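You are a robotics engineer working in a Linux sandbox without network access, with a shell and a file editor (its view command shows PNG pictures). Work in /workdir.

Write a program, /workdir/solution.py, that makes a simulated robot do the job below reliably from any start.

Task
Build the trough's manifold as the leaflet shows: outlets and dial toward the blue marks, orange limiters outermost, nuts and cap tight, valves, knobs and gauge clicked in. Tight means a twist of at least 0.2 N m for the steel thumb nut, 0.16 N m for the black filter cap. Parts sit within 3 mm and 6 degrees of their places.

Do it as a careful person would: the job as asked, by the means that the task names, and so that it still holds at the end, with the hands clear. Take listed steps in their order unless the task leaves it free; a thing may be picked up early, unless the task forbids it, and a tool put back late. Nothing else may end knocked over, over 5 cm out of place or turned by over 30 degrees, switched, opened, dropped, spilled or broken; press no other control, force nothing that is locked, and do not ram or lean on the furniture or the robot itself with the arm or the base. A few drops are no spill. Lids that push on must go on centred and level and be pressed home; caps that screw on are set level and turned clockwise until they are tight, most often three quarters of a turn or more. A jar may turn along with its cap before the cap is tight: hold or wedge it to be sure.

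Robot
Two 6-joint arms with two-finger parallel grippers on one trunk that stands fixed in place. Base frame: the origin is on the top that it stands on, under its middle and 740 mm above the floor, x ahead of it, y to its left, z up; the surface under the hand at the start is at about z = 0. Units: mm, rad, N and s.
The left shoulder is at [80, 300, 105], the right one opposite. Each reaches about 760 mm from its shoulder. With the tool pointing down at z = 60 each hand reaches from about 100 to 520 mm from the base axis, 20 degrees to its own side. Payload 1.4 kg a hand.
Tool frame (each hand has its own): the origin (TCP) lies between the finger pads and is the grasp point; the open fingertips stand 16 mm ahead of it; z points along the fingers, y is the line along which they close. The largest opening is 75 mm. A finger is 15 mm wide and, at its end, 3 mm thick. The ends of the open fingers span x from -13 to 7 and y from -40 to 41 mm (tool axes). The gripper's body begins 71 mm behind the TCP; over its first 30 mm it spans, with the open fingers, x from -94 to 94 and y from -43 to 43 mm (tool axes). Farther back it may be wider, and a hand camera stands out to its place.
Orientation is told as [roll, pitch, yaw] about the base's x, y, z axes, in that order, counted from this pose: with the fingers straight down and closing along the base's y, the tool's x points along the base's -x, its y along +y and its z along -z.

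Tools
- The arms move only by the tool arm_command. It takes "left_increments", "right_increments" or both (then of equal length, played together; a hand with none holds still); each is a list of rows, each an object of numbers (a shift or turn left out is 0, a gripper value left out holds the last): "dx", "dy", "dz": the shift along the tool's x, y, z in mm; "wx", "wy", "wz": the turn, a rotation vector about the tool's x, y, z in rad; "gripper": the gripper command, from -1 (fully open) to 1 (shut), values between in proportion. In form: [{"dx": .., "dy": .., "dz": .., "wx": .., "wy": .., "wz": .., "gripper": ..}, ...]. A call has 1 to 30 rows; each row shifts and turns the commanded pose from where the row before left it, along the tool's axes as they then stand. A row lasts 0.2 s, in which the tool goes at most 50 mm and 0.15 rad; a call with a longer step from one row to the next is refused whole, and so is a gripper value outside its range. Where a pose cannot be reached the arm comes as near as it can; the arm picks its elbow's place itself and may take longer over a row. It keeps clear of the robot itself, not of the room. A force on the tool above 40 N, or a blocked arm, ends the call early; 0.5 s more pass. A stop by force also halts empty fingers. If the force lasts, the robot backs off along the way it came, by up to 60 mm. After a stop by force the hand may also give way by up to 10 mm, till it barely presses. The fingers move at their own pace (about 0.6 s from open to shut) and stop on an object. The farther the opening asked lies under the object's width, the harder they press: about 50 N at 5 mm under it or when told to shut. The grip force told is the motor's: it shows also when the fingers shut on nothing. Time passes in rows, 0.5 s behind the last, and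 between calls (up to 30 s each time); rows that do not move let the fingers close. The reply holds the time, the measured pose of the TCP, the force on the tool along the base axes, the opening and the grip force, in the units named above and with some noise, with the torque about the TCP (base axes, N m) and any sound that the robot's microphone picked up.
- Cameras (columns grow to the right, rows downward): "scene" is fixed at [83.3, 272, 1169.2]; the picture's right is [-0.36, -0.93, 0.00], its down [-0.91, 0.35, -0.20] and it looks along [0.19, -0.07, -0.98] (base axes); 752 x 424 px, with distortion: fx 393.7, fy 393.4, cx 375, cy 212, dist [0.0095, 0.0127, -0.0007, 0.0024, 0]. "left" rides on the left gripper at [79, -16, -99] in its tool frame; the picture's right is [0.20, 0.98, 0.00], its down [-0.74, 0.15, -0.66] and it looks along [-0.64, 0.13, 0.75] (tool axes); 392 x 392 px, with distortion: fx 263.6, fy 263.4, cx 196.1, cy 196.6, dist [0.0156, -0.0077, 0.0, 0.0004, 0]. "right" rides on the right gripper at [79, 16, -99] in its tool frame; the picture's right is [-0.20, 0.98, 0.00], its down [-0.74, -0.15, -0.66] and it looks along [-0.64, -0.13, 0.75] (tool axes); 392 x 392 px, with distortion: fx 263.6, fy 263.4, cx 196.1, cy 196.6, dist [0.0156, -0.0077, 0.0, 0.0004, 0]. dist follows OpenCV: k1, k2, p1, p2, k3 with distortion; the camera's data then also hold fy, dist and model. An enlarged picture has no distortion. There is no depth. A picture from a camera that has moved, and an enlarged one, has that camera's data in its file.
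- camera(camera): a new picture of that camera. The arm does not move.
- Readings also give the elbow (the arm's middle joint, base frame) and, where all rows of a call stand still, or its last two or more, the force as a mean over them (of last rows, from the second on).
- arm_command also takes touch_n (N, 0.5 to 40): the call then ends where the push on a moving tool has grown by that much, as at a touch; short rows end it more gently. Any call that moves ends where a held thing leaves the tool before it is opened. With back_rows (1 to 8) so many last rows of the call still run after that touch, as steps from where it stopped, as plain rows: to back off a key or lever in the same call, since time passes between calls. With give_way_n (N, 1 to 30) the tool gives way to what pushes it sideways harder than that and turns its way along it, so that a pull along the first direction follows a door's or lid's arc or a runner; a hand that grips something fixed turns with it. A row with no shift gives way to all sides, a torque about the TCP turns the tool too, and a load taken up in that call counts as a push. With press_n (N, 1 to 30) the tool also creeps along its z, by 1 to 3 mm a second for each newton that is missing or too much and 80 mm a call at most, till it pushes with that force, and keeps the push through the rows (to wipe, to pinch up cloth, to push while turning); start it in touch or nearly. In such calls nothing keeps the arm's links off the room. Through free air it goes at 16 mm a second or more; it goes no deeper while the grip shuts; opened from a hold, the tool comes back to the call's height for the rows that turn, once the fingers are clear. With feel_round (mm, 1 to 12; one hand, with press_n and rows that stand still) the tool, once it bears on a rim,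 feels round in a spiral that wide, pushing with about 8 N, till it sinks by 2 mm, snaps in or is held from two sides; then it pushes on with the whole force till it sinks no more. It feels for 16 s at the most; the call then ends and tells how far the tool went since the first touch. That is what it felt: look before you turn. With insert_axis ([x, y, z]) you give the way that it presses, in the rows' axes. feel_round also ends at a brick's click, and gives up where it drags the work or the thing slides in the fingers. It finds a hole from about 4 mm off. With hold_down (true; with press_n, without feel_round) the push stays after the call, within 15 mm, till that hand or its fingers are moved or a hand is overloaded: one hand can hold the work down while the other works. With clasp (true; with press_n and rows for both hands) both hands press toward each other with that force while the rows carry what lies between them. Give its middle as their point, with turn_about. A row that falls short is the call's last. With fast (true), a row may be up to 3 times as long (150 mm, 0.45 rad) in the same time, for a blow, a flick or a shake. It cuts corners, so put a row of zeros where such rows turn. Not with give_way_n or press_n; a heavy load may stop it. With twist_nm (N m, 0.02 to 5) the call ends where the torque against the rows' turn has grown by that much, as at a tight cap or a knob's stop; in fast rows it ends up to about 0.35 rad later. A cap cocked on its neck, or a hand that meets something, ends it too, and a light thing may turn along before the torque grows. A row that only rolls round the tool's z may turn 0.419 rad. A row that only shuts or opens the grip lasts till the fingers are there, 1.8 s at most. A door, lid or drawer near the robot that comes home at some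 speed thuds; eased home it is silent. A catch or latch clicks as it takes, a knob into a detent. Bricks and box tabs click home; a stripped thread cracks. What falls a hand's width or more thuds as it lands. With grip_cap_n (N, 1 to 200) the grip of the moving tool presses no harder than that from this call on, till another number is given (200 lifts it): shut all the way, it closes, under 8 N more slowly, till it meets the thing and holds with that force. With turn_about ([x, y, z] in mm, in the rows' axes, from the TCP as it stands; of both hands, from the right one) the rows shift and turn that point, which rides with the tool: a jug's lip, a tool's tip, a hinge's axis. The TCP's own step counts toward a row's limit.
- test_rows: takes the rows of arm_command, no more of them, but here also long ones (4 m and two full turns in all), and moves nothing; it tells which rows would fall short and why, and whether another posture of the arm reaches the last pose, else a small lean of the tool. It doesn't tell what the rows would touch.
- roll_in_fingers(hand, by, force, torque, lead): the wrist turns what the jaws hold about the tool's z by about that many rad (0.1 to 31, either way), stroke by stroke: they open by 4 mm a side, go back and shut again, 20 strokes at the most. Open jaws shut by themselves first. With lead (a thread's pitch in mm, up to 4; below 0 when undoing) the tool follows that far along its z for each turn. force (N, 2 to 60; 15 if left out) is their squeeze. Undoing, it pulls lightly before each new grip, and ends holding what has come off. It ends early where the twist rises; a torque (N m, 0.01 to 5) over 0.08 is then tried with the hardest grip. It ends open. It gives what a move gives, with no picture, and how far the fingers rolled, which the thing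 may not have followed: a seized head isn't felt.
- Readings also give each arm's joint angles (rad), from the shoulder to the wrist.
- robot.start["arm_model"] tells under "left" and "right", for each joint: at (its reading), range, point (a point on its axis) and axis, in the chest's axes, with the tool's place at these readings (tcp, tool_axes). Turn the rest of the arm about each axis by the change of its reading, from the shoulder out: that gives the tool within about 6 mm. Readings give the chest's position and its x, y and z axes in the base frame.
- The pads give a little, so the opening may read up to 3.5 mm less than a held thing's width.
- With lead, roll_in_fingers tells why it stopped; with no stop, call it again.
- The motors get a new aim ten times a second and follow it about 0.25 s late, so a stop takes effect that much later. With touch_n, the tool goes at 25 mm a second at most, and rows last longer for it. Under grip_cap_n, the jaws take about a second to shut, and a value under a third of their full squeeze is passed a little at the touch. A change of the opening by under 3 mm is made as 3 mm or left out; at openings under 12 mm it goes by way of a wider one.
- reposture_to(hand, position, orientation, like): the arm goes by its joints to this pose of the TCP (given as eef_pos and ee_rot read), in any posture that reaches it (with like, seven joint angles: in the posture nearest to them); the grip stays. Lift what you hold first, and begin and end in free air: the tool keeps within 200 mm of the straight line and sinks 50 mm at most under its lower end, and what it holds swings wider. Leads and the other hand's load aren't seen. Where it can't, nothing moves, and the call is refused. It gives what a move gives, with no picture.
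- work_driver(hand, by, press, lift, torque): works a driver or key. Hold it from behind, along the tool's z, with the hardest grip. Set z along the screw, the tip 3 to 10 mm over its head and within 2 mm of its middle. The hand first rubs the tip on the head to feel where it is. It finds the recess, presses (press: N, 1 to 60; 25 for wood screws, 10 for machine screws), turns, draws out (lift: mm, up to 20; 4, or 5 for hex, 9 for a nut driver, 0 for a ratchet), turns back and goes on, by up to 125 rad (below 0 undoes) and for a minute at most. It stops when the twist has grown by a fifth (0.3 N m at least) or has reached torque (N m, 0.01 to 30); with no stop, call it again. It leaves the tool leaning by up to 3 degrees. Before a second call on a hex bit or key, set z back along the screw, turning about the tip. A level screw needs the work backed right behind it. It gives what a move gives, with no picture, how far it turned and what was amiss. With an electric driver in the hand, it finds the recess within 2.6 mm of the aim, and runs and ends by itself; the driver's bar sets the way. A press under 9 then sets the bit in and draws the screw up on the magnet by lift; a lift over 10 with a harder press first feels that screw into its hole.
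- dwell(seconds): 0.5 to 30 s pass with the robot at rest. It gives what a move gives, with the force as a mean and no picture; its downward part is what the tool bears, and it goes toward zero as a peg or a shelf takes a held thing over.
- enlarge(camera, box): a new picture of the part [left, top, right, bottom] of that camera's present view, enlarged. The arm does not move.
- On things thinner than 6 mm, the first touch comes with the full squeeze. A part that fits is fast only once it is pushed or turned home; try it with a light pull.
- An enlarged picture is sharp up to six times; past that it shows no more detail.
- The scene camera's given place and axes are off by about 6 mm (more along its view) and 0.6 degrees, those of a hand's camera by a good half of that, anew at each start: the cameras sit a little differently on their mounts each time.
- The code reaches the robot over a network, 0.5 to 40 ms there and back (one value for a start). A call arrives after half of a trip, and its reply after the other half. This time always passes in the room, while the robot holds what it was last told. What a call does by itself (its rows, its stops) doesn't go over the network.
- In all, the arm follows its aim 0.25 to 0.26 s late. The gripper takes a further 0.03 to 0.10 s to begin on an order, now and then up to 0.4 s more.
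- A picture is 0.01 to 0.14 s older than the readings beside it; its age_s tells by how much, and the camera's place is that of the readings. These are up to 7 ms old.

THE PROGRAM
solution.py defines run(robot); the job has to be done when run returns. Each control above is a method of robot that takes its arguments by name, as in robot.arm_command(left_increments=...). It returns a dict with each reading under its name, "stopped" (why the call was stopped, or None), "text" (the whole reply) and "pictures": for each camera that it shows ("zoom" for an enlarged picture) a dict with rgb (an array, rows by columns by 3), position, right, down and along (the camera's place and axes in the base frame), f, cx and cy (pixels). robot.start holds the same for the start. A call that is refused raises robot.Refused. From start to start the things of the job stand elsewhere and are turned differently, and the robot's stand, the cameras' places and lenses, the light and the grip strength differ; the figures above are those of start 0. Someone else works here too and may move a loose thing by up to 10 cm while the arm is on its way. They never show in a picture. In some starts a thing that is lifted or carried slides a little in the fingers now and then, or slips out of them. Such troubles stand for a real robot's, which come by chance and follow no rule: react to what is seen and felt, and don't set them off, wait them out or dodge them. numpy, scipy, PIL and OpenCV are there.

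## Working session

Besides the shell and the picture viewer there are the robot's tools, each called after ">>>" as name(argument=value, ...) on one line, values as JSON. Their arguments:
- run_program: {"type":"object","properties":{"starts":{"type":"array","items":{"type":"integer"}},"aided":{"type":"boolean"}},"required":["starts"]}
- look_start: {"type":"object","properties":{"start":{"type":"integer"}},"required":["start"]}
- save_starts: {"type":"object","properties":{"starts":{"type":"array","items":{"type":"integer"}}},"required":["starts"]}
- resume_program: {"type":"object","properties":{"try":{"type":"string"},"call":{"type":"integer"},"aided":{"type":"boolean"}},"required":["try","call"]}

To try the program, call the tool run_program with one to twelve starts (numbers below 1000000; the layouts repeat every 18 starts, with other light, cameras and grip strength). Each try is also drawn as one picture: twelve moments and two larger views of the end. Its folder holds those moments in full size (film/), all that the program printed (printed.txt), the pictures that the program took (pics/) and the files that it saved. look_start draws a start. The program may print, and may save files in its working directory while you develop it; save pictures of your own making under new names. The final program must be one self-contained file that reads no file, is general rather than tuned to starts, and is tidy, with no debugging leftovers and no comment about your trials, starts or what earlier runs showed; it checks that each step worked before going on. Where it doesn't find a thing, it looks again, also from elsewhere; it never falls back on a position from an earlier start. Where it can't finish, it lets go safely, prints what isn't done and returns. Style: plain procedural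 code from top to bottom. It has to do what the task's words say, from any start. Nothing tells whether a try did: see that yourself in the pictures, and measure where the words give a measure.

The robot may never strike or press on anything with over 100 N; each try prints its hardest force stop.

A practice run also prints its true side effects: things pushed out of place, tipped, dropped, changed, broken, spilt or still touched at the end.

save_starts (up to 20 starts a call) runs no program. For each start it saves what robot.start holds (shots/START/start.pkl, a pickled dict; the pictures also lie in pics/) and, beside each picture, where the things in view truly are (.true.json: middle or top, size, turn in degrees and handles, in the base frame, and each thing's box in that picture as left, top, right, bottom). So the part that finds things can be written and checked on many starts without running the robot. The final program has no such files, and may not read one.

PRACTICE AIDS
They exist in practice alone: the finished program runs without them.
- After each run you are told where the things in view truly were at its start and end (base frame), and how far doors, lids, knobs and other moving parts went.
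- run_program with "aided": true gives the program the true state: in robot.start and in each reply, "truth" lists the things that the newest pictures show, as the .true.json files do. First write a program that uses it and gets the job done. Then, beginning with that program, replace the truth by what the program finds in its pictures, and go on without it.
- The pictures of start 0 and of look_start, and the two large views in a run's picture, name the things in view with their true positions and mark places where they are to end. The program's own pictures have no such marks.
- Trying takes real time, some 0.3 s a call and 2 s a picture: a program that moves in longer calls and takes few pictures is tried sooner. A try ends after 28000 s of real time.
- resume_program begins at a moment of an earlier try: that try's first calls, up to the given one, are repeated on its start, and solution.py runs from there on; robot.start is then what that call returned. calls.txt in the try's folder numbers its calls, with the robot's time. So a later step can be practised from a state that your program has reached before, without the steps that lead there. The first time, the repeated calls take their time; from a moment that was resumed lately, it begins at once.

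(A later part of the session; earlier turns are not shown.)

```bash
cd /workdir; cat src/p3_see.py src/p4_parts.py
```

```text
# ---------------------------------------------------------------- shapes

def lathe(colour, corners, marks=(), hidden=(), place=(0, 0, 0), axes=np.eye(3), bore=0):
    """A round piece, from its corners as (height, radius).

    Each corner shows as a circle, but for those numbered in hidden; marks are further circles.
    """
    rings = [corner for i, corner in enumerate(corners) if i not in hidden] + list(marks)
    z, r = np.array(corners, float).T
    return Record(colour=colour, z=z, r=r, rings=np.array(rings, float).reshape(-1, 2), bore=bore,
                  p=np.array(place, float), R=axes)


def shape(pieces, lines=(), boxes=()):
    """Round pieces, straight edges (pairs of points) and solid boxes (pairs of corners)."""
    return Record(pieces=pieces, lines=np.array(lines, float).reshape(-1, 2, 3),
                  boxes=np.array(boxes, float).reshape(-1, 2, 3))


def joined(placed, reach=np.inf):
    """One shape from several placed ones, without the pieces that lie out of reach of its origin."""
    pieces = [Record(**dict(vars(piece), p=p + R @ piece.p, R=R @ piece.R))
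              for form, p, R in placed for piece in form.pieces]
    return shape([piece for piece in pieces if length(piece.p[:2]) < reach],
                 np.vstack([p + form.lines @ R.T for form, p, R in placed]),
                 np.vstack([p + form.boxes for form, p, _ in placed]))


def is_inside(form, points, depth=0.25):
    inside = np.zeros(points.shape[:-1], bool)
    for piece in form.pieces:
        x, y, z = np.moveaxis((points - piece.p) @ piece.R, -1, 0)
        out = x * x + y * y
        near = (out < (piece.r.max() - depth) ** 2) & (out >= piece.bore ** 2)
        radius = np.minimum(np.interp(z[near] - depth, piece.z, piece.r, 0, 0),
                            np.interp(z[near] + depth, piece.z, piece.r, 0, 0))
        inside[near] |= np.sqrt(out[near]) < radius - depth
    for low, high in form.boxes:
        inside |= ((points > low + depth) & (points < high - depth)).all(-1)
    return inside


def in_fingers(points, width, margin):
    """Whether points, given in the tool's axes, lie in a finger."""
    x, z, out = points[..., 0], points[..., 2], abs(points[..., 1]) - width / 2
    thick = np.interp(z, [-75, -52, -9, 16], [24, 22, 8, 3])
    back = np.interp(z, [-56, -42, 16], [-96, -60, -8])
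    return ((z < 16 + margin) & (z > -75) & (x < 7 + margin) & (x > back - margin)
            & (out > -margin) & (out < thick + margin))


def edges_of(form, eye, spacing):
    """Points on the edges of a shape as seen from eye, with the edges' directions."""
    points, directions = [], []
    stretches = list(form.lines)
    for piece in form.pieces:
        for z, r in piece.rings:
            count = int(np.clip(2 * np.pi * r / spacing, 12, 72))
            frames = piece.R @ rot(2, np.arange(count) * 2 * np.pi / count)
            points.append(piece.p + frames @ [r, 0, z])
            directions.append(frames[:, :, 1])
        local = (eye - piece.p) @ piece.R
        for z0, z1, r0, r1 in zip(piece.z, piece.z[1:], piece.r, piece.r[1:]):
            if z1 - z0 > 2.5 and r0 == r1 and length(local[:2]) > 1.5 * r0:
                for side in (1, -1):
                    frame = piece.R @ rot(2, heading(local) + side * np.arccos(r0 / length(local[:2])))
                    stretches.append([piece.p + frame @ [r0, 0, z0], piece.p + frame @ [r0, 0, z1]])
    for a, b in stretches:
        count = int(np.clip(length(b - a) / spacing, 2, 60))
        points.append(a + (np.arange(count)[:, None] + 0.5) / count * (b - a))
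        directions.append(np.tile(unit(b - a), (count, 1)))
    return np.vstack(points), np.vstack(directions)


# ---------------------------------------------------------------- pictures

def camera_pose(arm, q, errors=None):
    """The true pose of a hand's camera when the motors read q."""
    errors = arm.errors if errors is None else errors
    p, R = tool_pose(arm, true_angles(arm, q, errors))
    return p + R @ (arm.mount_p + errors[12:15]), R @ turn(errors[15:18]) @ arm.mount_R


def picture_axes(picture):
    left, _, right = np.linalg.svd(np.array([picture["right"], picture["down"], picture["along"]]).T)
    return left @ right


def slopes_of(rgb, blur):
    smooth = cv2.GaussianBlur(np.log(rgb.astype(np.float32) + 25), (0, 0), blur)
    return [cv2.Sobel(smooth, cv2.CV_32F, 1 - k, k, ksize=3) / 8 for k in (0, 1)]


def hues_of(rgb):
    """Redness and blueness against green, and brightness, on a log scale."""
    red, green, blue = np.moveaxis(np.log(rgb.astype(np.float32) + 8), -1, 0)
    return np.stack([red - green, blue - green, green], -1)


def learn_wood(view):
    """Notes the bench top's colour in this camera; all other colours are judged against it."""
    hues = hues_of(view.rgb[::4, ::4]).reshape(-1, 3)
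    view.arm.wood_pixels.append(hues[(abs(hues[:, :2] - [0.23, -0.48]) < [0.17, 0.27]).all(1)])
    pixels = np.vstack(view.arm.wood_pixels)
    if len(pixels) > 500:
        view.arm.wood = np.median(pixels, 0)


def colours_of(arm, rgb):
    """For each colour, how well each pixel has it, from 0 to 1."""
    red, blue, light = np.moveaxis(hues_of(rgb) - np.float32(arm.wood), -1, 0)

    def ramp(value, none, full):
        return np.clip((value - none) / (full - none), 0, 1)

    sky = ramp(blue - red, 0.8, 1.05) * ramp(red, -0.25, -0.35) * ramp(blue, 0.3, 0.45)
    grey = ramp(blue, 0.12, 0.28) * ramp(red, 0.08, -0.02) * ramp(red, -0.65, -0.5) * (1 - sky)
    maps = {"blue": sky,
            "green": ramp(red, -0.35, -0.55) * ramp(blue, 0.3, 0.18),
            "orange": ramp(red, 0.22, 0.36) * ramp(blue, -0.85, -0.65) * ramp(light, -1.5, -1.2),
            "brass": ramp(blue, -0.25, -0.55) * ramp(red, 0.7, 0.5) * ramp(red, -0.4, -0.3),
            "white": grey * ramp(light, -0.6, -0.1), "black": grey * ramp(light, -0.45, -0.8), "grey": grey}
    maps.update(bright=np.maximum(maps["green"], maps["orange"]), hole=ramp(light, -1.2, -1.8))
    return maps


def view_of(arm, picture):
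    """A picture without distortion, with the true pose of its camera."""
    rgb, f = picture["rgb"], picture["f"]
    if picture.get("dist") is not None:
        ideal = np.array([[f, 0, picture["cx"]], [0, f, picture["cy"]], [0, 0, 1]])
        rgb = cv2.undistort(rgb, ideal, np.array(picture["dist"], float))
    R = picture_axes(picture) @ arm.mount_R.T
    view = Record(arm=arm, rgb=rgb, f=f, centre=np.array([picture["cx"], picture["cy"]]) - 0.5,
                  read=solve(arm, np.array(picture["position"]) - R @ arm.mount_p, R), width=arm.width)
    view.slope, view.small, view.range = slopes_of(rgb, 1.0), {}, 300
    place_view(view)
    return view


def place_view(view):
    view.p, view.R = camera_pose(view.arm, view.read)
    view.tool_p, view.tool_R = tool_pose(view.arm, true_angles(view.arm, view.read))


def photo(arm):
    view = view_of(arm, world.robot.camera(camera=arm.name)["pictures"][arm.name])
    learn_wood(view)
    return view


def close_up(arm, point, radius):
    """An enlarged picture of what lies within radius of a point."""
    p, R = camera_pose(arm, arm.read)
    local = (point - p) @ R
    half = float(np.clip(arm.f * radius * length(local) / local[2] ** 2, 30, 190))
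    u, v = np.clip(arm.centre + arm.f * local[:2] / local[2], half, 392 - half).tolist()
    reply = world.robot.enlarge(camera=arm.name, box=[u - half, v - half, u + half, v + half])
    view = view_of(arm, reply["pictures"]["zoom"])
    view.range = length(local)
    return view


def project(view, points):
    local = (points - view.p) @ view.R
    return view.centre + view.f * local[..., :2] / np.maximum(local[..., 2:], 1)


def in_picture(view, pixels, border=3):
    return ((pixels > border) & (pixels < np.array(view.rgb.shape[1::-1]) - 1 - border)).all(-1)


def behind_fingers(view, points, margin=1.5):
    """Whether a finger stands between the camera and these points."""
    eye, local = (view.p - view.tool_p) @ view.tool_R, (points - view.tool_p) @ view.tool_R
    reach = np.minimum(length(local - eye) - 2 * margin - 1, 200)[..., None, None]
    rays = eye + unit(local - eye)[..., None, :] * (60 + (reach - 60) * np.linspace(0, 1, 48)[:, None])
    seen = (points - view.p) @ view.R
    return in_fingers(rays, view.width, margin).any(-1) | (seen[..., 1] > 0.35 * seen[..., 2])


def sample(image, pixels):
    pixels = pixels.astype(np.float32)
    return cv2.remap(image, pixels[..., 0], pixels[..., 1], cv2.INTER_LINEAR,
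                     borderMode=cv2.BORDER_REPLICATE)


# ---------------------------------------------------------------- fitting shapes to pictures

def outline(view, form, p, R, covers=(), spacing=9):
    """The edges of a placed shape that a view should show: points, pixels and normals."""
    points, directions = edges_of(form, (view.p - p) @ R, spacing * view.range / view.f)
    points, directions = p + points @ R.T, directions @ R.T
    shown = in_picture(view, project(view, points))
    shown[shown] = ~behind_fingers(view, points[shown])
    screens = [(form, p, R, np.geomspace(0.6, 60, 26), 0.25)]
    screens += [(*cover, np.arange(1, 110, 2.0), -0.5) for cover in covers]
    for screen, screen_p, screen_R, steps, depth in screens:
        rays = points[shown, None] + unit(view.p - points[shown])[:, None] * steps[:, None]
        shown[shown] = ~is_inside(screen, (rays - screen_p) @ screen_R, depth).any(1)
    points, pixels = points[shown], project(view, points[shown])
    tangents = unit(project(view, points + 0.01 * directions[shown]) - pixels)
    return points, pixels, tangents[:, ::-1] * [1, -1]


def patches(view, form, p, R):
    """Pixels well within each round piece of a placed shape, with the piece's colour."""
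    found = []
    for piece in form.pieces:
        z = np.interp([0.1, 0.5, 0.9], [0, 1], piece.z[[0, -1]])
        rings = np.c_[0.8 * np.interp(z, piece.z, piece.r), 0 * z, z]
        points = piece.p + apply(rot(2, np.arange(8) * np.pi / 4)[:, None], rings).reshape(-1, 3) @ piece.R.T
        rays = points[:, None] + unit((view.p - p) @ R - points)[:, None] * np.arange(2, 50, 3)[:, None]
        points = points[~is_inside(shape([other for other in form.pieces if other is not piece]), rays).any(1)]
        points = p + points @ R.T
        pixels = project(view, points[~behind_fingers(view, points)])
        found.append((piece.colour, pixels[in_picture(view, pixels)]))
    return found


def edges_near(view, pixels, normals, reach):
    """Along each pixel's normal: where edges lie that run its way, and how clear they are."""
    steps = np.arange(-int(reach) - 2, int(reach) + 3)
    probes = pixels[:, None] + steps[:, None] * normals[:, None]
    gx, gy = (sample(slope, probes) for slope in view.slope)
    nx, ny = normals.T[:, :, None, None]
    across, along = length(gx * nx + gy * ny), length(gx * ny - gy * nx)
    before, here, after = across[:, :-2], across[:, 1:-1], across[:, 2:]
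    peaks = (here >= before) & (here > after) & (here > 0.015) & (here > 1.8 * along[:, 1:-1])
    places = steps[1:-1] + peaks * 0.5 * (before - after) / np.minimum(before - 2 * here + after, -1e-9)
    return places, peaks * here / (here + 0.03)


def small_maps(view, shrink):
    """A shrunk view: how strongly edges run in each of eight directions, and its colours."""
    if shrink not in view.small:
        rgb = cv2.resize(view.rgb, None, fx=1 / shrink, fy=1 / shrink, interpolation=cv2.INTER_AREA)
        gx, gy = slopes_of(rgb, 0.6)
        xx, xy, yy = (gx * gx).sum(2), (gx * gy).sum(2), (gy * gy).sum(2)
        strength = np.sqrt(xx + yy)
        ridge = np.maximum(strength - 0.8 * cv2.GaussianBlur(strength, (0, 0), 2), 0)
        ridge = ridge ** 2 / (ridge ** 2 + 0.03 ** 2)
        double_angle = np.arctan2(2 * xy, xx - yy)
        maps = colours_of(view.arm, rgb)
        for k in range(8):
            fitting = ridge * np.maximum(np.cos(double_angle - k * np.pi / 4), 0) ** 2
            fitting = cv2.GaussianBlur(fitting.astype(np.float32), (0, 0), 0.8)
            maps[k] = 1.5 * fitting - 0.7 * cv2.blur(fitting, (15, 15))
        view.small[shrink] = maps
    return view.small[shrink]


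def slide_search(view, form, p, R, within, covers=(), grain=0.6):
    """Slides a shape over the picture by up to within mm; returns the best score and its place."""
    pixel_size = min((p - view.p) @ view.R[:, 2], view.range) / view.f
    shrink = int(np.clip(round(grain / pixel_size), 1, 8))
    _, pixels, normals = outline(view, form, p, R, covers, 3 * shrink)
    if len(pixels) < 12:
        return 0.0, p
    directions = np.rint(heading(normals) * 8 / np.pi).astype(int) % 8
    groups = [(k, pixels[directions == k], 1 / (len(pixels) + 10)) for k in range(8)]
    coloured = patches(view, form, p, R)
    groups += [(colour, some, 0.4 / (sum(len(group) for _, group in coloured) + 4)) for colour, some in coloured]
    n = int(min(within / pixel_size / shrink, 90)) + 1
    maps, total = small_maps(view, shrink), np.zeros((2 * n + 1, 2 * n + 1), np.float32)
    for key, some, weight in groups:
        padded = np.pad(maps[key] * np.float32(weight), ((n, n + 1), (n, n + 1)))
        for u, v in ((some + 0.5) / shrink).astype(int):
            total += padded[v:v + 2 * n + 1, u:u + 2 * n + 1]
    v, u = np.unravel_index(total.argmax(), total.shape)
    return total[v, u], p + view.R[:, :2] @ [u - n, v - n] * shrink * pixel_size


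def refine(views, form, p, R, prior, spread, covers=(), slack=1.0):
    """Draws a shape's outline onto the edges in the views, from up to about slack mm off.

    prior is the expected pose; spread tells how far the shape may be off it in x, y, z and in its turn.
    Returns the pose, its certainty, and the share and the number of outline points that were met.
    """
    stiffness = np.diag(1 / np.square(spread))
    pixel_size = views[0].range / views[0].f
    for blur in np.geomspace(np.clip(slack / pixel_size, 2, 12), 1, 6):
        slopes, places, clearness, counts = [], [], [], []
        for view in views:
            points, pixels, normals = outline(view, form, p, R, covers, max(7, 2 * blur))
            if len(points):
                local = (points - view.p) @ view.R
                inward = -(normals * local[:, :2]).sum(1) / local[:, 2]
                pull = np.c_[normals, inward] * view.f / local[:, 2:] @ view.R.T
                slopes.append(np.c_[pull, np.cross(points - p, pull)])
                near = edges_near(view, pixels, normals, 2.5 * blur)
                places.append(near[0])
                clearness.append(near[1])
                crowded = (length(pixels[:, None] - pixels) < 6) & (abs(normals @ normals.T) > 0.8)
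                counts.append(1 / crowded.sum(1))
        if sum(map(len, slopes)) < 10:
            return Record(p=p, R=R, share=0.0, count=0, certainty=np.zeros((6, 6)))
        slopes, places, clearness = np.vstack(slopes), np.vstack(places), np.vstack(clearness)
        counts = np.concatenate(counts)
        off, step = np.r_[prior[0] - p, turn_vector(prior[1] @ R.T)], np.zeros(6)
        for _ in range(8):
            weights = clearness * np.exp(-0.5 * np.square((places - (slopes @ step)[:, None]) / blur))
            weights *= (counts / blur ** 2 / (weights.sum(1) + 0.25))[:, None]
            certainty = slopes.T * weights.sum(1) @ slopes
            step = np.linalg.solve(certainty + stiffness, slopes.T @ (weights * places).sum(1) + stiffness @ off)
        p, R = p + step[:3], turn(step[3:]) @ R
    met = counts[((abs(places - (slopes @ step)[:, None]) < 1.4) & (clearness > 0)).any(1)].sum()
    return Record(p=p, R=R, share=met / (counts.sum() + 5), count=met, certainty=certainty)


def colour_share(view, form, p, R):
    """How much of a placed shape has its colours in the view."""
    maps = small_maps(view, 2)
    values = [sample(maps[colour], (some[None] + 0.5) / 2 - 0.5)[0]
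              for colour, some in patches(view, form, p, R) if len(some)]
    return float(np.concatenate(values).mean()) if values else 0.0


def find_shape(view, form, poses, within, spread, covers=(), tries=3):
    """The best fit of a shape within so many mm of any of the given poses."""
    slid = sorted((slide_search(view, form, p, R, within, covers) + (p, R) for p, R in poses),
                  key=lambda found: -found[0])
    fits = [refine([view], form, start, R, (p, R), spread, covers, slack)
            for score, start, p, R in slid[:tries] if score > 0.7 * slid[0][0] or score == slid[0][0]
            for slack in (1.2, 0.6)]
    best = max(fits, key=lambda fit: fit.share)
    best.colour = colour_share(view, form, best.p, best.R)
    return best


# ---------------------------------------------------------------- the parts

def rectangle(x, y, z, dx, dy):
    corners = [(x - dx, y - dy, z), (x + dx, y - dy, z), (x + dx, y + dy, z), (x - dx, y + dy, z)]
    return list(zip(corners, corners[1:] + corners[:1]))


SHAPES = {
    "limiter": shape([lathe("bright", [(0, 7.85), (16.2, 7.85), (17.8, 6.6)], [(17.8, 2.9), (8.9, 7.85)])]),
    "knob": shape([lathe("blue", [(0, 17.5), (12.65, 17.5), (15, 15.55)], [(15, 7.06)])]),
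    "cap": shape([lathe("black", [(0, 18.5), (25.7, 18.5), (28, 16.55)])]),
    "filter": shape([lathe("grey", [(0, 8.2), (1.2, 9.5), (5.5, 9.5), (35, 9.5)], hidden=[0, 3]),
                     lathe("white", [(35, 9.55), (38.3, 9.55), (40, 8.05)])]),
    "valve": shape([lathe("white", [(0, 6.5), (1.5, 8), (9, 8), (9, 12), (21.5, 12), (23, 10.5)], [(4.5, 8)]),
                    lathe("brass", [(23, 6.8), (26.7, 6.8), (26.7, 3.9), (35.7, 3.9), (37, 2.6)])]),
    "nut": shape([lathe("grey", [(0, 7.5), (22, 7.5), (22, 12.5), (32, 12.5), (33, 11.5)], [(33, 3.3), (0, 4.5)])]),
    "gauge": shape([lathe("brass", [(0, 6.45), (1.3, 7.95), (9.3, 7.95), (9.3, 10.95), (14.5, 10.95), (14.5, 5.9),
                                    (22, 5.9)], hidden=[6]),
                    lathe("black", [(-10.6, 18.07), (-8.4, 20), (8.7, 20), (10.8, 18.07)],
                          place=(0, 0, 42), axes=rot(1, np.pi / 2))]),
}
SIZES = {"limiter": (18, 8), "knob": (15, 17.5), "cap": (28, 18.5), "filter": (40, 9.5),
         "valve": (37, 12), "nut": (33, 12.5), "gauge": (62, 20), "pipe": (54, 0)}
WEIGHTS = {"limiter": 0, "knob": 0.1, "cap": 0.1, "filter": 0.1, "valve": 0.2, "nut": 0.6, "gauge": 0.6, "pipe": 6}
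FILTER_Y, GAUGE_Y, OUTLET_Y, LUG_Y = 118, 66.6, [16.5, -29.5, -75.5, -121.5], [175, -175]
RIM, BOARD_TOP, HOLDER_TOP = 54, 12, 16
# The holders for standing parts up: their middles on the board's axes, half lengths and holes.
HOLDERS = [((110, 303), 27.3, [0]), ((80, -345), 100, [-75, -25, 25, 75])]


def pipe_shape():
    pieces = [lathe("brass", [(26, 14.2), (53, 14.1)], [(53, 12.35), (51.4, 11)], [0], (0, FILTER_Y, 0), bore=12.3)]
    pieces += [lathe("brass", [(26, 12.3), (RIM, 12.3)], [(RIM, 9.9), (52.4, 8.5)], [0], (0, y, 0), bore=9.9)
               for y in [GAUGE_Y] + OUTLET_Y]
    pieces += [lathe("brass", [(0, 10.8), (4.3, 10.8)], [(4.3, 3.9)], [0], (0, y, 0)) for y in LUG_Y]
    for colour, corners in (("brass", [(13, 8.9), (30.2, 8.9)]), ("blue", [(30.2, 7.9), (34.9, 7.9)])):
        pieces += [lathe(colour, corners, [], [0], (0, y, 13), rot(1, -np.pi / 2)) for y in OUTLET_Y]
    straps = [((x, side * 143, 4.3), (x, side * 168, 4.3)) for x in (8.9, -8.9) for side in (1, -1)]
    return shape(pieces, straps, [[(-13, -141, 0), (13, 141, 26)], [(-8, -170, 0), (8, 170, 5.5)]])


def board_shape():
    studs = [lathe("grey", [(0, 3), (22.3, 3), (23.8, 2.05)], [], [1], (0, y, 0)) for y in LUG_Y]
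    marks = [line for y in OUTLET_Y for line in rectangle(-48.4, y - 0.4, 0.2, 8.2, 12.2)]
    return shape(studs, rectangle(-8.2, 0, -0.5, 52.1, 199.8) + marks)


def holder_shape(half, holes):
    top = HOLDER_TOP
    pieces = [lathe("hole", [(top - 0.1, 8.7), (top, 8.7)], [], [0], (0, y, 0)) for y in holes]
    pieces += [lathe("grey", [(top, 3.7), (top + 0.5, 3.7)], [], [0], (-18 * side, (half - 6.9) * side, 0))
               for side in (1, -1)]
    return shape(pieces, rectangle(0, 0, top, 24.9, half) + rectangle(0, 0, 0, 24.9, half),
                 [[(-24.9, -half, 0), (24.9, half, top)]])


SHAPES.update(pipe=pipe_shape(), board=board_shape())
```

```bash
cd /workdir; cat src/p5_setup.py src/p6_survey.py
```

```text
# ---------------------------------------------------------------- what is known of the bench

def make_arm(start, name):
    side = 1 if name == "left" else -1
    picture = start["pictures"][name]
    p = np.array(start[name + "_eef_pos"])
    R = Rotation.from_euler("xyz", start[name + "_ee_rot"]).as_matrix() @ DOWN
    return Record(name=name, side=side, base=np.array([60.0, 300 * side, 0]), errors=ERROR_MEAN.copy(),
                  mount_p=np.array([79, -16.4 * side, -99.25]), mount_R=R.T @ picture_axes(picture),
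                  f=picture["f"], centre=np.array([picture["cx"], picture["cy"]]),
                  aim=None, held=None, wood=np.array([0.2, -0.38, 4.8]), wood_pixels=[])


def set_up(robot):
    world.__dict__.clear()
    world.robot, world.random, world.heard = robot, np.random.default_rng(1), ""
    world.board, world.pipe, world.parts, world.sightings, world.photos = None, None, [], [], []
    world.arms = left, right = make_arm(robot.start, "left"), make_arm(robot.start, "right")
    left.other, right.other = right, left
    take_readings(robot.start)
    for arm in world.arms:
        arm.aim = arm.read.copy()


def on_board(x, y, z=0.0):
    """A point given from the middle between the two studs, on the board's top."""
    return world.board.p + world.board.R @ [x, y, z]


def obstacles(skip=()):
    """Blocks for the robot's own feet, the fixed things on the bench and the parts."""
    blocks = [block((0, 0), (0, 0), 50, 90), block((0, 0), (-10, 0), 35, 900)]
    for arm in world.arms:
        blocks += [block(arm.base, arm.base, 45, 150), block(arm.base - 85 * Y, arm.base + 85 * Y, 40, 8)]
    if world.board is not None:
        blocks += slab(-8, 0, 52.5, 200, BOARD_TOP)
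        for (x, y), half, _ in HOLDERS:
            blocks += slab(x, y, 25, half, HOLDER_TOP)
        blocks += [block(on_board(0, y), on_board(0, y), 3, BOARD_TOP + 24) for y in LUG_Y]
        blocks += [block(on_board(30, -625), on_board(130, -625), 100, 114),
                   block(on_board(80, -600), on_board(80, -1200), 92, 114),
                   block(on_board(-85, -670), on_board(-85, -1200), 45, 45)]
    for part in world.parts:
        if part.p is not None and not any(part is other for other in skip):
            blocks += part_blocks(part)
    return blocks


def slab(x, y, half_x, half_y, top):
    """Blocks for a flat box that lies square to the board."""
    radius = 0.3 * half_x
    blocks = [block(on_board(x, y - half_y + half_x), on_board(x, y + half_y - half_x), half_x, top)]
    return blocks + [block(on_board(x + side, y - half_y + radius), on_board(x + side, y + half_y - radius), radius, top)
                     for side in (half_x - radius, radius - half_x)]


def part_blocks(part):
    if part.kind == "pipe":
        stretches = [((0, y), (0, y), 12.5, RIM) for y in [GAUGE_Y] + OUTLET_Y]
        stretches += [((0, FILTER_Y), (0, FILTER_Y), 15, RIM), ((0, FILTER_Y), (20, FILTER_Y), 12, 24),
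                      ((0, -132), (0, 132), 14, 26), ((0, -175), (0, 175), 11, 4), ((-20, -118), (-20, 13), 16, 22)]
        return [block(part.p + part.R[:, :2] @ a, part.p + part.R[:, :2] @ b, radius, part.p[2] + top)
                for a, b, radius, top in stretches]
    tall, radius = SIZES[part.kind]
    axis = part.R[:, 2]
    inset = min(radius * (1 - abs(axis[2])) * 0.8, tall / 2)
    a, b = part.p + axis * inset, part.p + axis * (tall - inset)
    return [block(a, b, radius, max(a[2], b[2]) + min(radius, 12.5) * length(axis[:2]))]


def part_balls(kind):
    """Balls round a part, in its own axes."""
    if kind == "pipe":
        return np.array([[0, y, z, 20] for y in range(-170, 171, 34) for z in (16, 38) if z < 20 or abs(y) < 140]
                        + [[-24, y, 13, 13] for y in OUTLET_Y], float)
    tall, radius = SIZES[kind]
    return np.array([[0, 0, z, radius] for z in (min(radius, tall / 2), max(tall - radius, tall / 2))], float)


def load_balls(arm):
    """Balls round what a hand holds, in the tool's axes."""
    if arm.held is not None:
        balls = part_balls(arm.held.part.kind)
        return np.c_[arm.held.p + balls[:, :3] @ arm.held.R.T, balls[:, 3]]


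# ---------------------------------------------------------------- surveying the bench

CELL = 2.5
GRID = np.stack(np.meshgrid(np.arange(-80, 740, CELL), np.arange(-780, 960, CELL), [0], indexing="ij"), -1)[:, :, 0]
KINDS_BY_COLOUR = {"blue": ["knob"], "green": ["limiter"], "orange": ["limiter"],
                   "grey": ["valve", "nut", "filter"], "black": ["cap", "gauge"]}


def free_pixels(view):
    """A picture that is 1 where no finger is in the way."""
    u, v = np.meshgrid(np.arange(4, 392, 8), np.arange(4, 392, 8))
    rays = np.dstack([(np.dstack([u, v]) - view.centre) / view.f, np.ones(u.shape)])
    free = ~behind_fingers(view, view.p + 300 * rays @ view.R.T, 4)
    return cv2.resize(free.astype(np.float32), (392, 392))


def colours_at(view, points):
    """A view's colours at a grid of points, and where the view shows these well."""
    pixels, rays = project(view, points), points - view.p
    shown = in_picture(view, pixels) & (rays @ view.R[:, 2] > 50) & (-unit(rays)[..., 2] > 0.5)
    shown &= sample(free_pixels(view), pixels) > 0.9
    maps = colours_of(view.arm, sample(cv2.GaussianBlur(view.rgb, (0, 0), 0.7), pixels))
    return {colour: share * shown for colour, share in maps.items()}, shown.astype(np.float32)


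def colour_votes(colours, points):
    """From 1 where all photos show one of these colours at a point to -1 where none does."""
    coloured, seen = 0, 0
    for view in world.photos:
        place_view(view)
        maps, shown = colours_at(view, points)
        coloured, seen = coloured + sum(maps[colour] for colour in colours), seen + shown
    return np.float32((2 * coloured - seen) / (seen + 0.2))


def stencil(test, size):
    """A mask on the grid's cells, size mm to each side, from a test of x and y."""
    x, y = np.meshgrid(*[np.arange(-size, size + 1, CELL)] * 2, indexing="ij")
    return test(x, y).astype(np.float32)


def find_bar(colours, height, half_size, yaws):
    """The place and yaw at which a bar of these colours best fits the photos so far, and how well."""
    signed = colour_votes(colours, GRID + height * Z)
    best = []
    for yaw in np.radians(yaws):
        def outlined(margin):
            return stencil(lambda x, y: (abs(x * np.cos(yaw) + y * np.sin(yaw)) < half_size[0] + margin)
                           & (abs(y * np.cos(yaw) - x * np.sin(yaw)) < half_size[1] + margin), 260)
        inner, band = outlined(0), outlined(35) - outlined(0)
        score = cv2.filter2D(signed, -1, inner / inner.sum() - band / band.sum(), borderType=cv2.BORDER_CONSTANT)
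        best.append((score.max(), GRID.reshape(-1, 3)[score.argmax()], rot(2, yaw)))
    return max(best, key=lambda found: found[0])


def find_board():
    """The long grey board with bare wood round it."""
    score, middle, R = find_bar(["grey", "blue"], BOARD_TOP, (52.5, 200), np.arange(-15, 16, 1.5))
    if score < 0.7:
        raise Trouble("the board was not found")
    world.board = Record(p=middle + R @ [8.2, 0, BOARD_TOP], R=R)
    find_leaflet()


def find_leaflet():
    """Finds how far along the bench the leaflet stands behind the board."""
    z, y = np.meshgrid(np.arange(8, 50, 3), np.arange(-400, 401, 2), indexing="ij")
    points = np.dstack([LEAFLET_FOOT + LEAFLET_LEAN * z, y, z - BOARD_TOP]) @ world.board.R.T + world.board.p
    votes = np.convolve(colour_votes(["grey", "blue"], points).mean(0), np.ones(LEAFLET_HALF + 1), "same")
    world.leaflet_y = y[0, votes.argmax()]


def first_look():
    """Looks about from a safe height."""
    for arm in world.arms:
        glide(arm, line_to(arm, arm.p + 25 * Z, turn(-0.1 * Y) @ arm.R), opening=0)
        for yaw in (0.9, 0, -0.9):
            R = rot(2, yaw * arm.side) @ rot(1, -0.2) @ DOWN
            travel(arm, solve(arm, arm.base + [215, 0, 325] + R @ TOOL, R))
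            world.photos.append(photo(arm))
        park(arm)
    find_board()


def on_bench(points):
    """Whether a loose part could lie at these points."""
    x, y, _ = np.moveaxis((points - world.board.p) @ world.board.R, -1, 0)
    behind_leaflet = (x > LEAFLET_FOOT + 10) & (abs(y - world.leaflet_y) < LEAFLET_HALF - 15)
    at_the_dryer = (y < -535) & (x > -25)
    return (points[..., 0] > -45) & (x < 395) & (y > -610) & (y < 560) & ~behind_leaflet & ~at_the_dryer


def viewpoints(arm, count):
    """Random free postures that hold the camera over the bench, looking down."""
    q = world.random.uniform([-2.2, -1.0, 0.6, 0.2, -0.9, -2.0], [2.2, 1.3, 2.6, 1.45, 0.9, 2.0], (count, 6))
    p, R = tool_pose(arm, q)
    eye, look = p + R @ arm.mount_p, R @ arm.mount_R[:, 2]
    q = q[(eye[:, 2] > 170) & (eye[:, 2] < 380) & (look[:, 2] < -0.72) & (joint_margin(arm, q) > 0.03)]
    return q[clearance(arm, q, 0) > 30]


def would_show(arm, q, points):
    """For each posture and each point, whether the camera would see it well."""
    p, R = tool_pose(arm, q)
    eye = p + R @ arm.mount_p
    rays = points - eye[:, None]
    x, y, z = np.moveaxis(rays @ (R @ arm.mount_R), -1, 0)
    shown = (np.maximum(abs(x), abs(y)) < 0.62 * z) & (abs(x) > 0.7 * (y + 0.3 * z)) & (y < 0.28 * z)
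    shown &= (length(rays) < 460) & (-unit(rays)[..., 2] > 0.62)
    tall = [b for b in obstacles() if b[5] > 60]
    middles, radii = arm_balls(arm, q, 0)
    for share in (0.15, 0.4, 0.7):
        i, j = np.nonzero(shown)
        between = points[j] - share * rays[i, j]
        shown[i, j] = (block_gaps(between, tall) > 0) & (length(between[:, None] - middles[i, -5:]) > 50).all(1)
    return shown


def resting_poses(kind, middle, any_way=False):
    """The ways in which a part may rest with its middle over a point."""
    poses = []
    for tilt, height in RESTING[kind][:None if any_way else 3 if kind == "valve" else 1]:
        for yaw in np.arange(0, 360, 15 if 0 < tilt < 180 or kind == "pipe" else 360):
            R = rot(2, np.radians(yaw)) @ rot(1, np.radians(tilt))
            poses.append((np.r_[middle[:2], height] - R[:, 2] * SIZES[kind][0] / 2, R))
    return poses


# How each kind can rest, the usual way first: its tilt in degrees and the height of its middle.
RESTING = {"limiter": [(0, 9), (90, 8), (180, 9)], "knob": [(0, 7.5), (180, 7.5), (90, 17.5)],
           "cap": [(0, 14), (90, 18.5), (180, 14)], "filter": [(0, 20), (90, 9.5), (180, 20)],
           "valve": [(90, 12), (76, 14), (62, 15), (108, 13), (0, 18.5)],
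           "nut": [(77, 11), (90, 12.5), (0, 16.5), (180, 16.5)], "gauge": [(90, 11)], "pipe": [(0, 27)]}


def spots(view):
    """Where the view shows a small patch of a part's colour: (strength, colour, place), strongest first."""
    maps, shown = colours_at(view, GRID + 13 * Z)
    allowed = on_bench(GRID) & (shown > 0)
    for arm in world.arms:
        allowed &= (abs(GRID - arm.base)[..., :2] > [30, 90]).any(-1)
    found = []
    for colour in KINDS_BY_COLOUR:
        inner, outer = {"blue": (14, 27), "grey": (9, 26), "black": (16, 32)}.get(colour, (7, 18))
        disc = stencil(lambda x, y: np.hypot(x, y) <= inner, 40)
        sides = []
        for way in np.arange(6) * np.pi / 3:
            arc = stencil(lambda x, y: (abs(np.hypot(x, y) - outer) <= 5) & (abs(wrap(np.arctan2(y, x) - way)) < 0.6), 40)
            sides.append(cv2.filter2D(maps[colour], -1, arc / arc.sum()))
        score = cv2.filter2D(maps[colour], -1, disc / disc.sum()) - np.sort(sides, 0)[-3:].mean(0)
        peaks = (score == cv2.dilate(score, np.ones((15, 15)))) & (score > 0.42) & allowed
        found += [(score[i, j], colour, GRID[i, j] + 13 * Z) for i, j in np.argwhere(peaks)]
    return sorted(found, key=lambda spot: -spot[0])


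def middle_of(kind, p, R):
    return p + R[:, 2] * SIZES[kind][0] / 2


def identify(view, kinds, place, doubt, any_way=False):
    """The part of one of these kinds that rests near a place in a close-up, or None."""
    fits = []
    for kind in kinds:
        fit = find_shape(view, SHAPES[kind], resting_poses(kind, place, any_way), 12 + doubt,
                         [15, 15, 2 + doubt, 0.03 + doubt / 200, 0.03 + doubt / 200, 0.3])
        fit.kind = kind
        fits.append(fit)
    return max(fits, key=lambda fit: fit.share * (0.5 + fit.colour) * min(fit.count, 200) ** 0.3)


# ---------------------------------------------------------------- learning the arms' errors

def is_clear(fit):
    return fit.share > 0.55 and fit.colour > 0.3 and fit.count > 45


def tilt_of(R):
    return np.degrees(np.arccos(R[2, 2].clip(-1, 1)))


def note_sighting(view, fit, colour):
    """Keeps a part that was seen resting on the bench."""
    tilt, height = min(RESTING[fit.kind], key=lambda rest: abs(rest[0] - tilt_of(fit.R)))
    world.sightings.append(Record(
        arm=view.arm, read=view.read, kind=fit.kind, colour=colour, height=height, tilt=tilt,
        landmark=tilt == RESTING[fit.kind][0][0] and abs(tilt - tilt_of(fit.R)) < 10,
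        seen=(middle_of(fit.kind, fit.p, fit.R) - view.p) @ view.R, R=view.R.T @ fit.R,
        weight=fit.share * (0.5 + fit.colour) * fit.count ** 0.5))


def sighted_pose(sighting):
    """Where a sighting puts its part, by what is now known of the arm."""
    eye, axes = camera_pose(sighting.arm, sighting.read)
    ray, R = axes @ sighting.seen, axes @ sighting.R
    return eye + ray * (sighting.height - eye[2]) / ray[2] - R[:, 2] * SIZES[sighting.kind][0] / 2, R


def calibrate(within):
    """Fits both arms' errors so that all sightings of a part, up to within mm apart, agree."""
    sightings = [s for arm in world.arms for s in world.sightings if s.arm is arm and s.landmark]
    if not sightings:
        return
    reads = [np.reshape([s.read for s in sightings if s.arm is arm], (-1, 6)) for arm in world.arms]
    seen, seen_axes, height, tilt, kind = (np.array([getattr(s, key) for s in sightings])
                                           for key in ("seen", "R", "height", "tilt", "kind"))
    far = length(seen)

    def placed(x):
        errors = ERROR_MEAN + ERROR_SPREAD * x.reshape(2, -1)
        poses = [camera_pose(arm, q, e) for arm, q, e in zip(world.arms, reads, errors)]
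        p, R = (np.concatenate(both) for both in zip(*poses))
        rays = apply(R, seen)
        scale = (height - p[:, 2]) / rays[:, 2]
        return (p + rays * scale[:, None])[:, :2], scale, apply(R, seen_axes[..., 2])

    def misses(x):
        ground, scale, axes = placed(x)
        lean = np.where(tilt[:, None] == 0, axes[:, :2], (axes[:, 2:] - np.cos(np.radians(tilt))[:, None]) * [1, 0])
        apart = (ground - same @ ground) / (0.2 + far[:, None] / 600)
        return np.r_[apart.ravel(), (scale - 1) / 0.005, lean.ravel() / 0.02]

    def costs(x):
        miss = misses(x)
        return np.r_[np.sign(miss) * np.sqrt(4 * np.log1p(miss ** 2 / 4)), x]

    x = np.ravel([(arm.errors - ERROR_MEAN) / ERROR_SPREAD for arm in world.arms])
    for rough, reach in ((True, within), (False, within), (False, min(within, 8))):
        ground = placed(x)[0]
        same = (length(ground[:, None] - ground) < reach) & (kind[:, None] == kind)
        same = same / far ** 2 / (same / far ** 2).sum(1, keepdims=True)
        result = least_squares((lambda x: np.r_[misses(x) / 5, x]) if rough else costs, x,
                               loss="soft_l1" if rough else "linear", ftol=1e-4, max_nfev=15)
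        x = result.x
    doubts = np.linalg.inv(result.jac.T @ result.jac)
    for i, arm in enumerate(world.arms):
        own = slice(18 * i, 18 * i + 18)
        arm.errors = ERROR_MEAN + ERROR_SPREAD * x[own]
        arm.doubts = doubts[own, own]
        locate(arm)


# ---------------------------------------------------------------- finding all parts

NEEDED = {("nut", "grey"): 2, ("filter", "grey"): 1, ("cap", "black"): 1, ("limiter", "orange"): 2,
          ("limiter", "green"): 2, ("valve", "grey"): 4, ("knob", "blue"): 4, ("gauge", "black"): 1}


def is_practised(arm):
    return sum(s.arm is arm and s.landmark for s in world.sightings) >= 10


def look_about(arm, any_way=False):
    """Takes a photo, and a close-up of each spot in it that may be a part."""
    view = photo(arm)
    world.photos.append(view)
    doubt = 5 if is_practised(arm) else 20
    for _, colour, place in spots(view)[:10]:
        close = close_up(arm, place, 38)
        fit = identify(close, KINDS_BY_COLOUR[colour], place, doubt, any_way)
        if is_clear(fit):
            note_sighting(close, fit, colour)


def bench_cells(middle, radius):
    cells = GRID[4::10, 4::10].reshape(-1, 3)
    return cells[on_bench(cells) & (length(cells - middle) < radius)] + 10 * Z


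def sweep(arm, cells, count, any_way=False):
    """Looks at these points of the bench from up to count postures."""
    q = viewpoints(arm, 12000)
    shows, wanted, chosen = would_show(arm, q, cells), np.ones(len(cells)), []
    for _ in range(count):
        best = (shows @ wanted).argmax()
        if shows[best].any():
            chosen.append(q[best])
            wanted[shows[best]] *= 0.25
            shows[best] = False
    while chosen:
        goal = chosen.pop(int(np.argmin([abs(posture - arm.q).max() for posture in chosen])))
        try:
            travel(arm, goal, opening=0)
        except Trouble:
            continue
        rest(0.5)
        look_about(arm, any_way)
        if world.pipe is None:
            calibrate(22)


def gather_parts():
    """Joins the sightings into parts, the best attested first."""
    poses = [sighted_pose(s) for s in world.sightings]
    middles = np.reshape([middle_of(s.kind, *pose) for s, pose in zip(world.sightings, poses)], (-1, 3))
    labels = [(s.kind, s.colour) for s in world.sightings]
    weights = np.array([s.weight for s in world.sightings])
    apart = length(middles[:, None] - middles)
    support = ((apart < 8) & np.array([[a == b for a in labels] for b in labels])) @ weights
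    world.parts, taken = [], []
    for i in np.lexsort((-weights, -support.round(3))):
        if (apart[i, taken] > 17).all():
            taken.append(i)
            if sum((part.kind, part.colour) == labels[i] for part in world.parts) < NEEDED[labels[i]]:
                world.parts.append(Record(kind=labels[i][0], colour=labels[i][1], placed=False, support=support[i]))
                note_rest(world.parts[-1], *poses[i])


def survey():
    """Finds the board and the parts, and learns the arms' errors on the way."""
    first_look()
    for count in (10, 6, 6):
        for arm in world.arms:
            sweep(arm, bench_cells(arm.base, 2000), count)
            find_board()
        gather_parts()
        if len(world.parts) == sum(NEEDED.values()):
            break
    world.pipe = Record(kind="pipe", colour="brass", p=None, R=None, placed=False)
    world.parts.append(world.pipe)
    find_pipe()
    measure_board()


def photos_of(form, p, R, count):
    """The photos that show most of a placed shape."""
    for view in world.photos:
        place_view(view)
        view.range = length(p - view.p)
    return sorted(world.photos, key=lambda view: -len(outline(view, form, p, R)[0]) / view.range)[:count]


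def fit_in_photos(views, form, p, R):
    """A flat-lying shape's pose that suits all these photos, and the share of its outline that they show."""
    spread = [6, 6, 2, 0.005, 0.005, 0.03]
    fits = [find_shape(view, form, [(p, R)], 9, spread) for view in views]
    weights = np.array([fit.count * fit.share ** 2 + 1e-6 for fit in fits])
    middle = np.average([fit.p for fit in fits], 0, weights)
    yaw = heading(np.average([fit.R[:, 0] for fit in fits], 0, weights))
    share = sum(fit.count for fit in fits) / sum(fit.count / (fit.share + 1e-6) + 5 for fit in fits)
    return Record(p=np.r_[middle[:2], p[2]], R=rot(2, yaw), share=share)


def find_pipe():
    """Finds the long brass bar, then which way round it lies and which socket is which."""
    score, p, R = find_bar(["brass"], 30, (15, 165), np.arange(-90, 90, 2))
    if score < 0.5:
        raise Trouble("the pipe was not found")
    form, fits = SHAPES["pipe"], []
    views = photos_of(form, p, R, 5)
    for way in (0, np.pi):
        poses = [(p, R @ rot(2, way + yaw)) for yaw in np.arange(-0.08, 0.09, 0.02)]
        first = max((find_shape(view, form, poses, 30, [20, 20, 2, 0.005, 0.005, 0.05]) for view in views[:2]),
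                    key=lambda fit: fit.share)
        fits += [fit_in_photos(views, form, (first.p + shift * first.R[:, 1]) * [1, 1, 0], first.R)
                 for shift in (-46, 0, 46)]
    best = max(fits, key=lambda fit: fit.share)
    trace("pipe", [round(float(fit.share), 2) for fit in fits], best.p)
    world.pipe.p, world.pipe.R = best.p, best.R


def measure_board():
    board, form = world.board, SHAPES["board"]
    fit = fit_in_photos(photos_of(form, board.p, board.R, 6), form, board.p, board.R)
    board.p, board.R = fit.p, fit.R
    find_leaflet()


def look_at(point, distance=200, arms=None, from_way=None):
    """Brings a hand's camera to where it has a free look at a point. Returns that arm."""
    count, options = 1500, []
    for arm in arms or world.arms:
        uniform = world.random.uniform
        R = rot(2, uniform(-np.pi, np.pi, count)) @ rot(1, uniform(-0.8, 0.4, count))
        R = R @ rot(0, uniform(-0.6, 0.6, count)) @ DOWN
        rays = unit(apply(R @ arm.mount_R, uniform([-0.3, -0.5, 1], [0.3, -0.25, 1], (count, 3))))
        far = distance * np.exp(abs(world.random.normal(0, 0.35, count)))
        q, gap = room_for(arm, point - rays * far[:, None] - R @ arm.mount_p, R, arm.width, load_balls(arm))
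        costs = far / distance + 0.15 * abs(q - arm.q).max(1) + (0.5 if abs(arm.q - PARKED).max() < 0.2 else 0)
        costs += length(rays + (Z if from_way is None else from_way))
        free = np.flatnonzero((gap > 20) & (joint_margin(arm, q) > 0.04) & (rays[:, 2] < -0.55))
        free = free[would_show(arm, q[free], point[None])[:, 0]]
        options += [(costs[i], arm, q[i]) for i in free]
    for _, arm, q in sorted(options, key=lambda option: option[0])[:8]:
        try:
            travel(arm, q)
        except Trouble:
            continue
        rest(0.5)
        return arm
    raise Trouble("no camera can get a look at a place")
```

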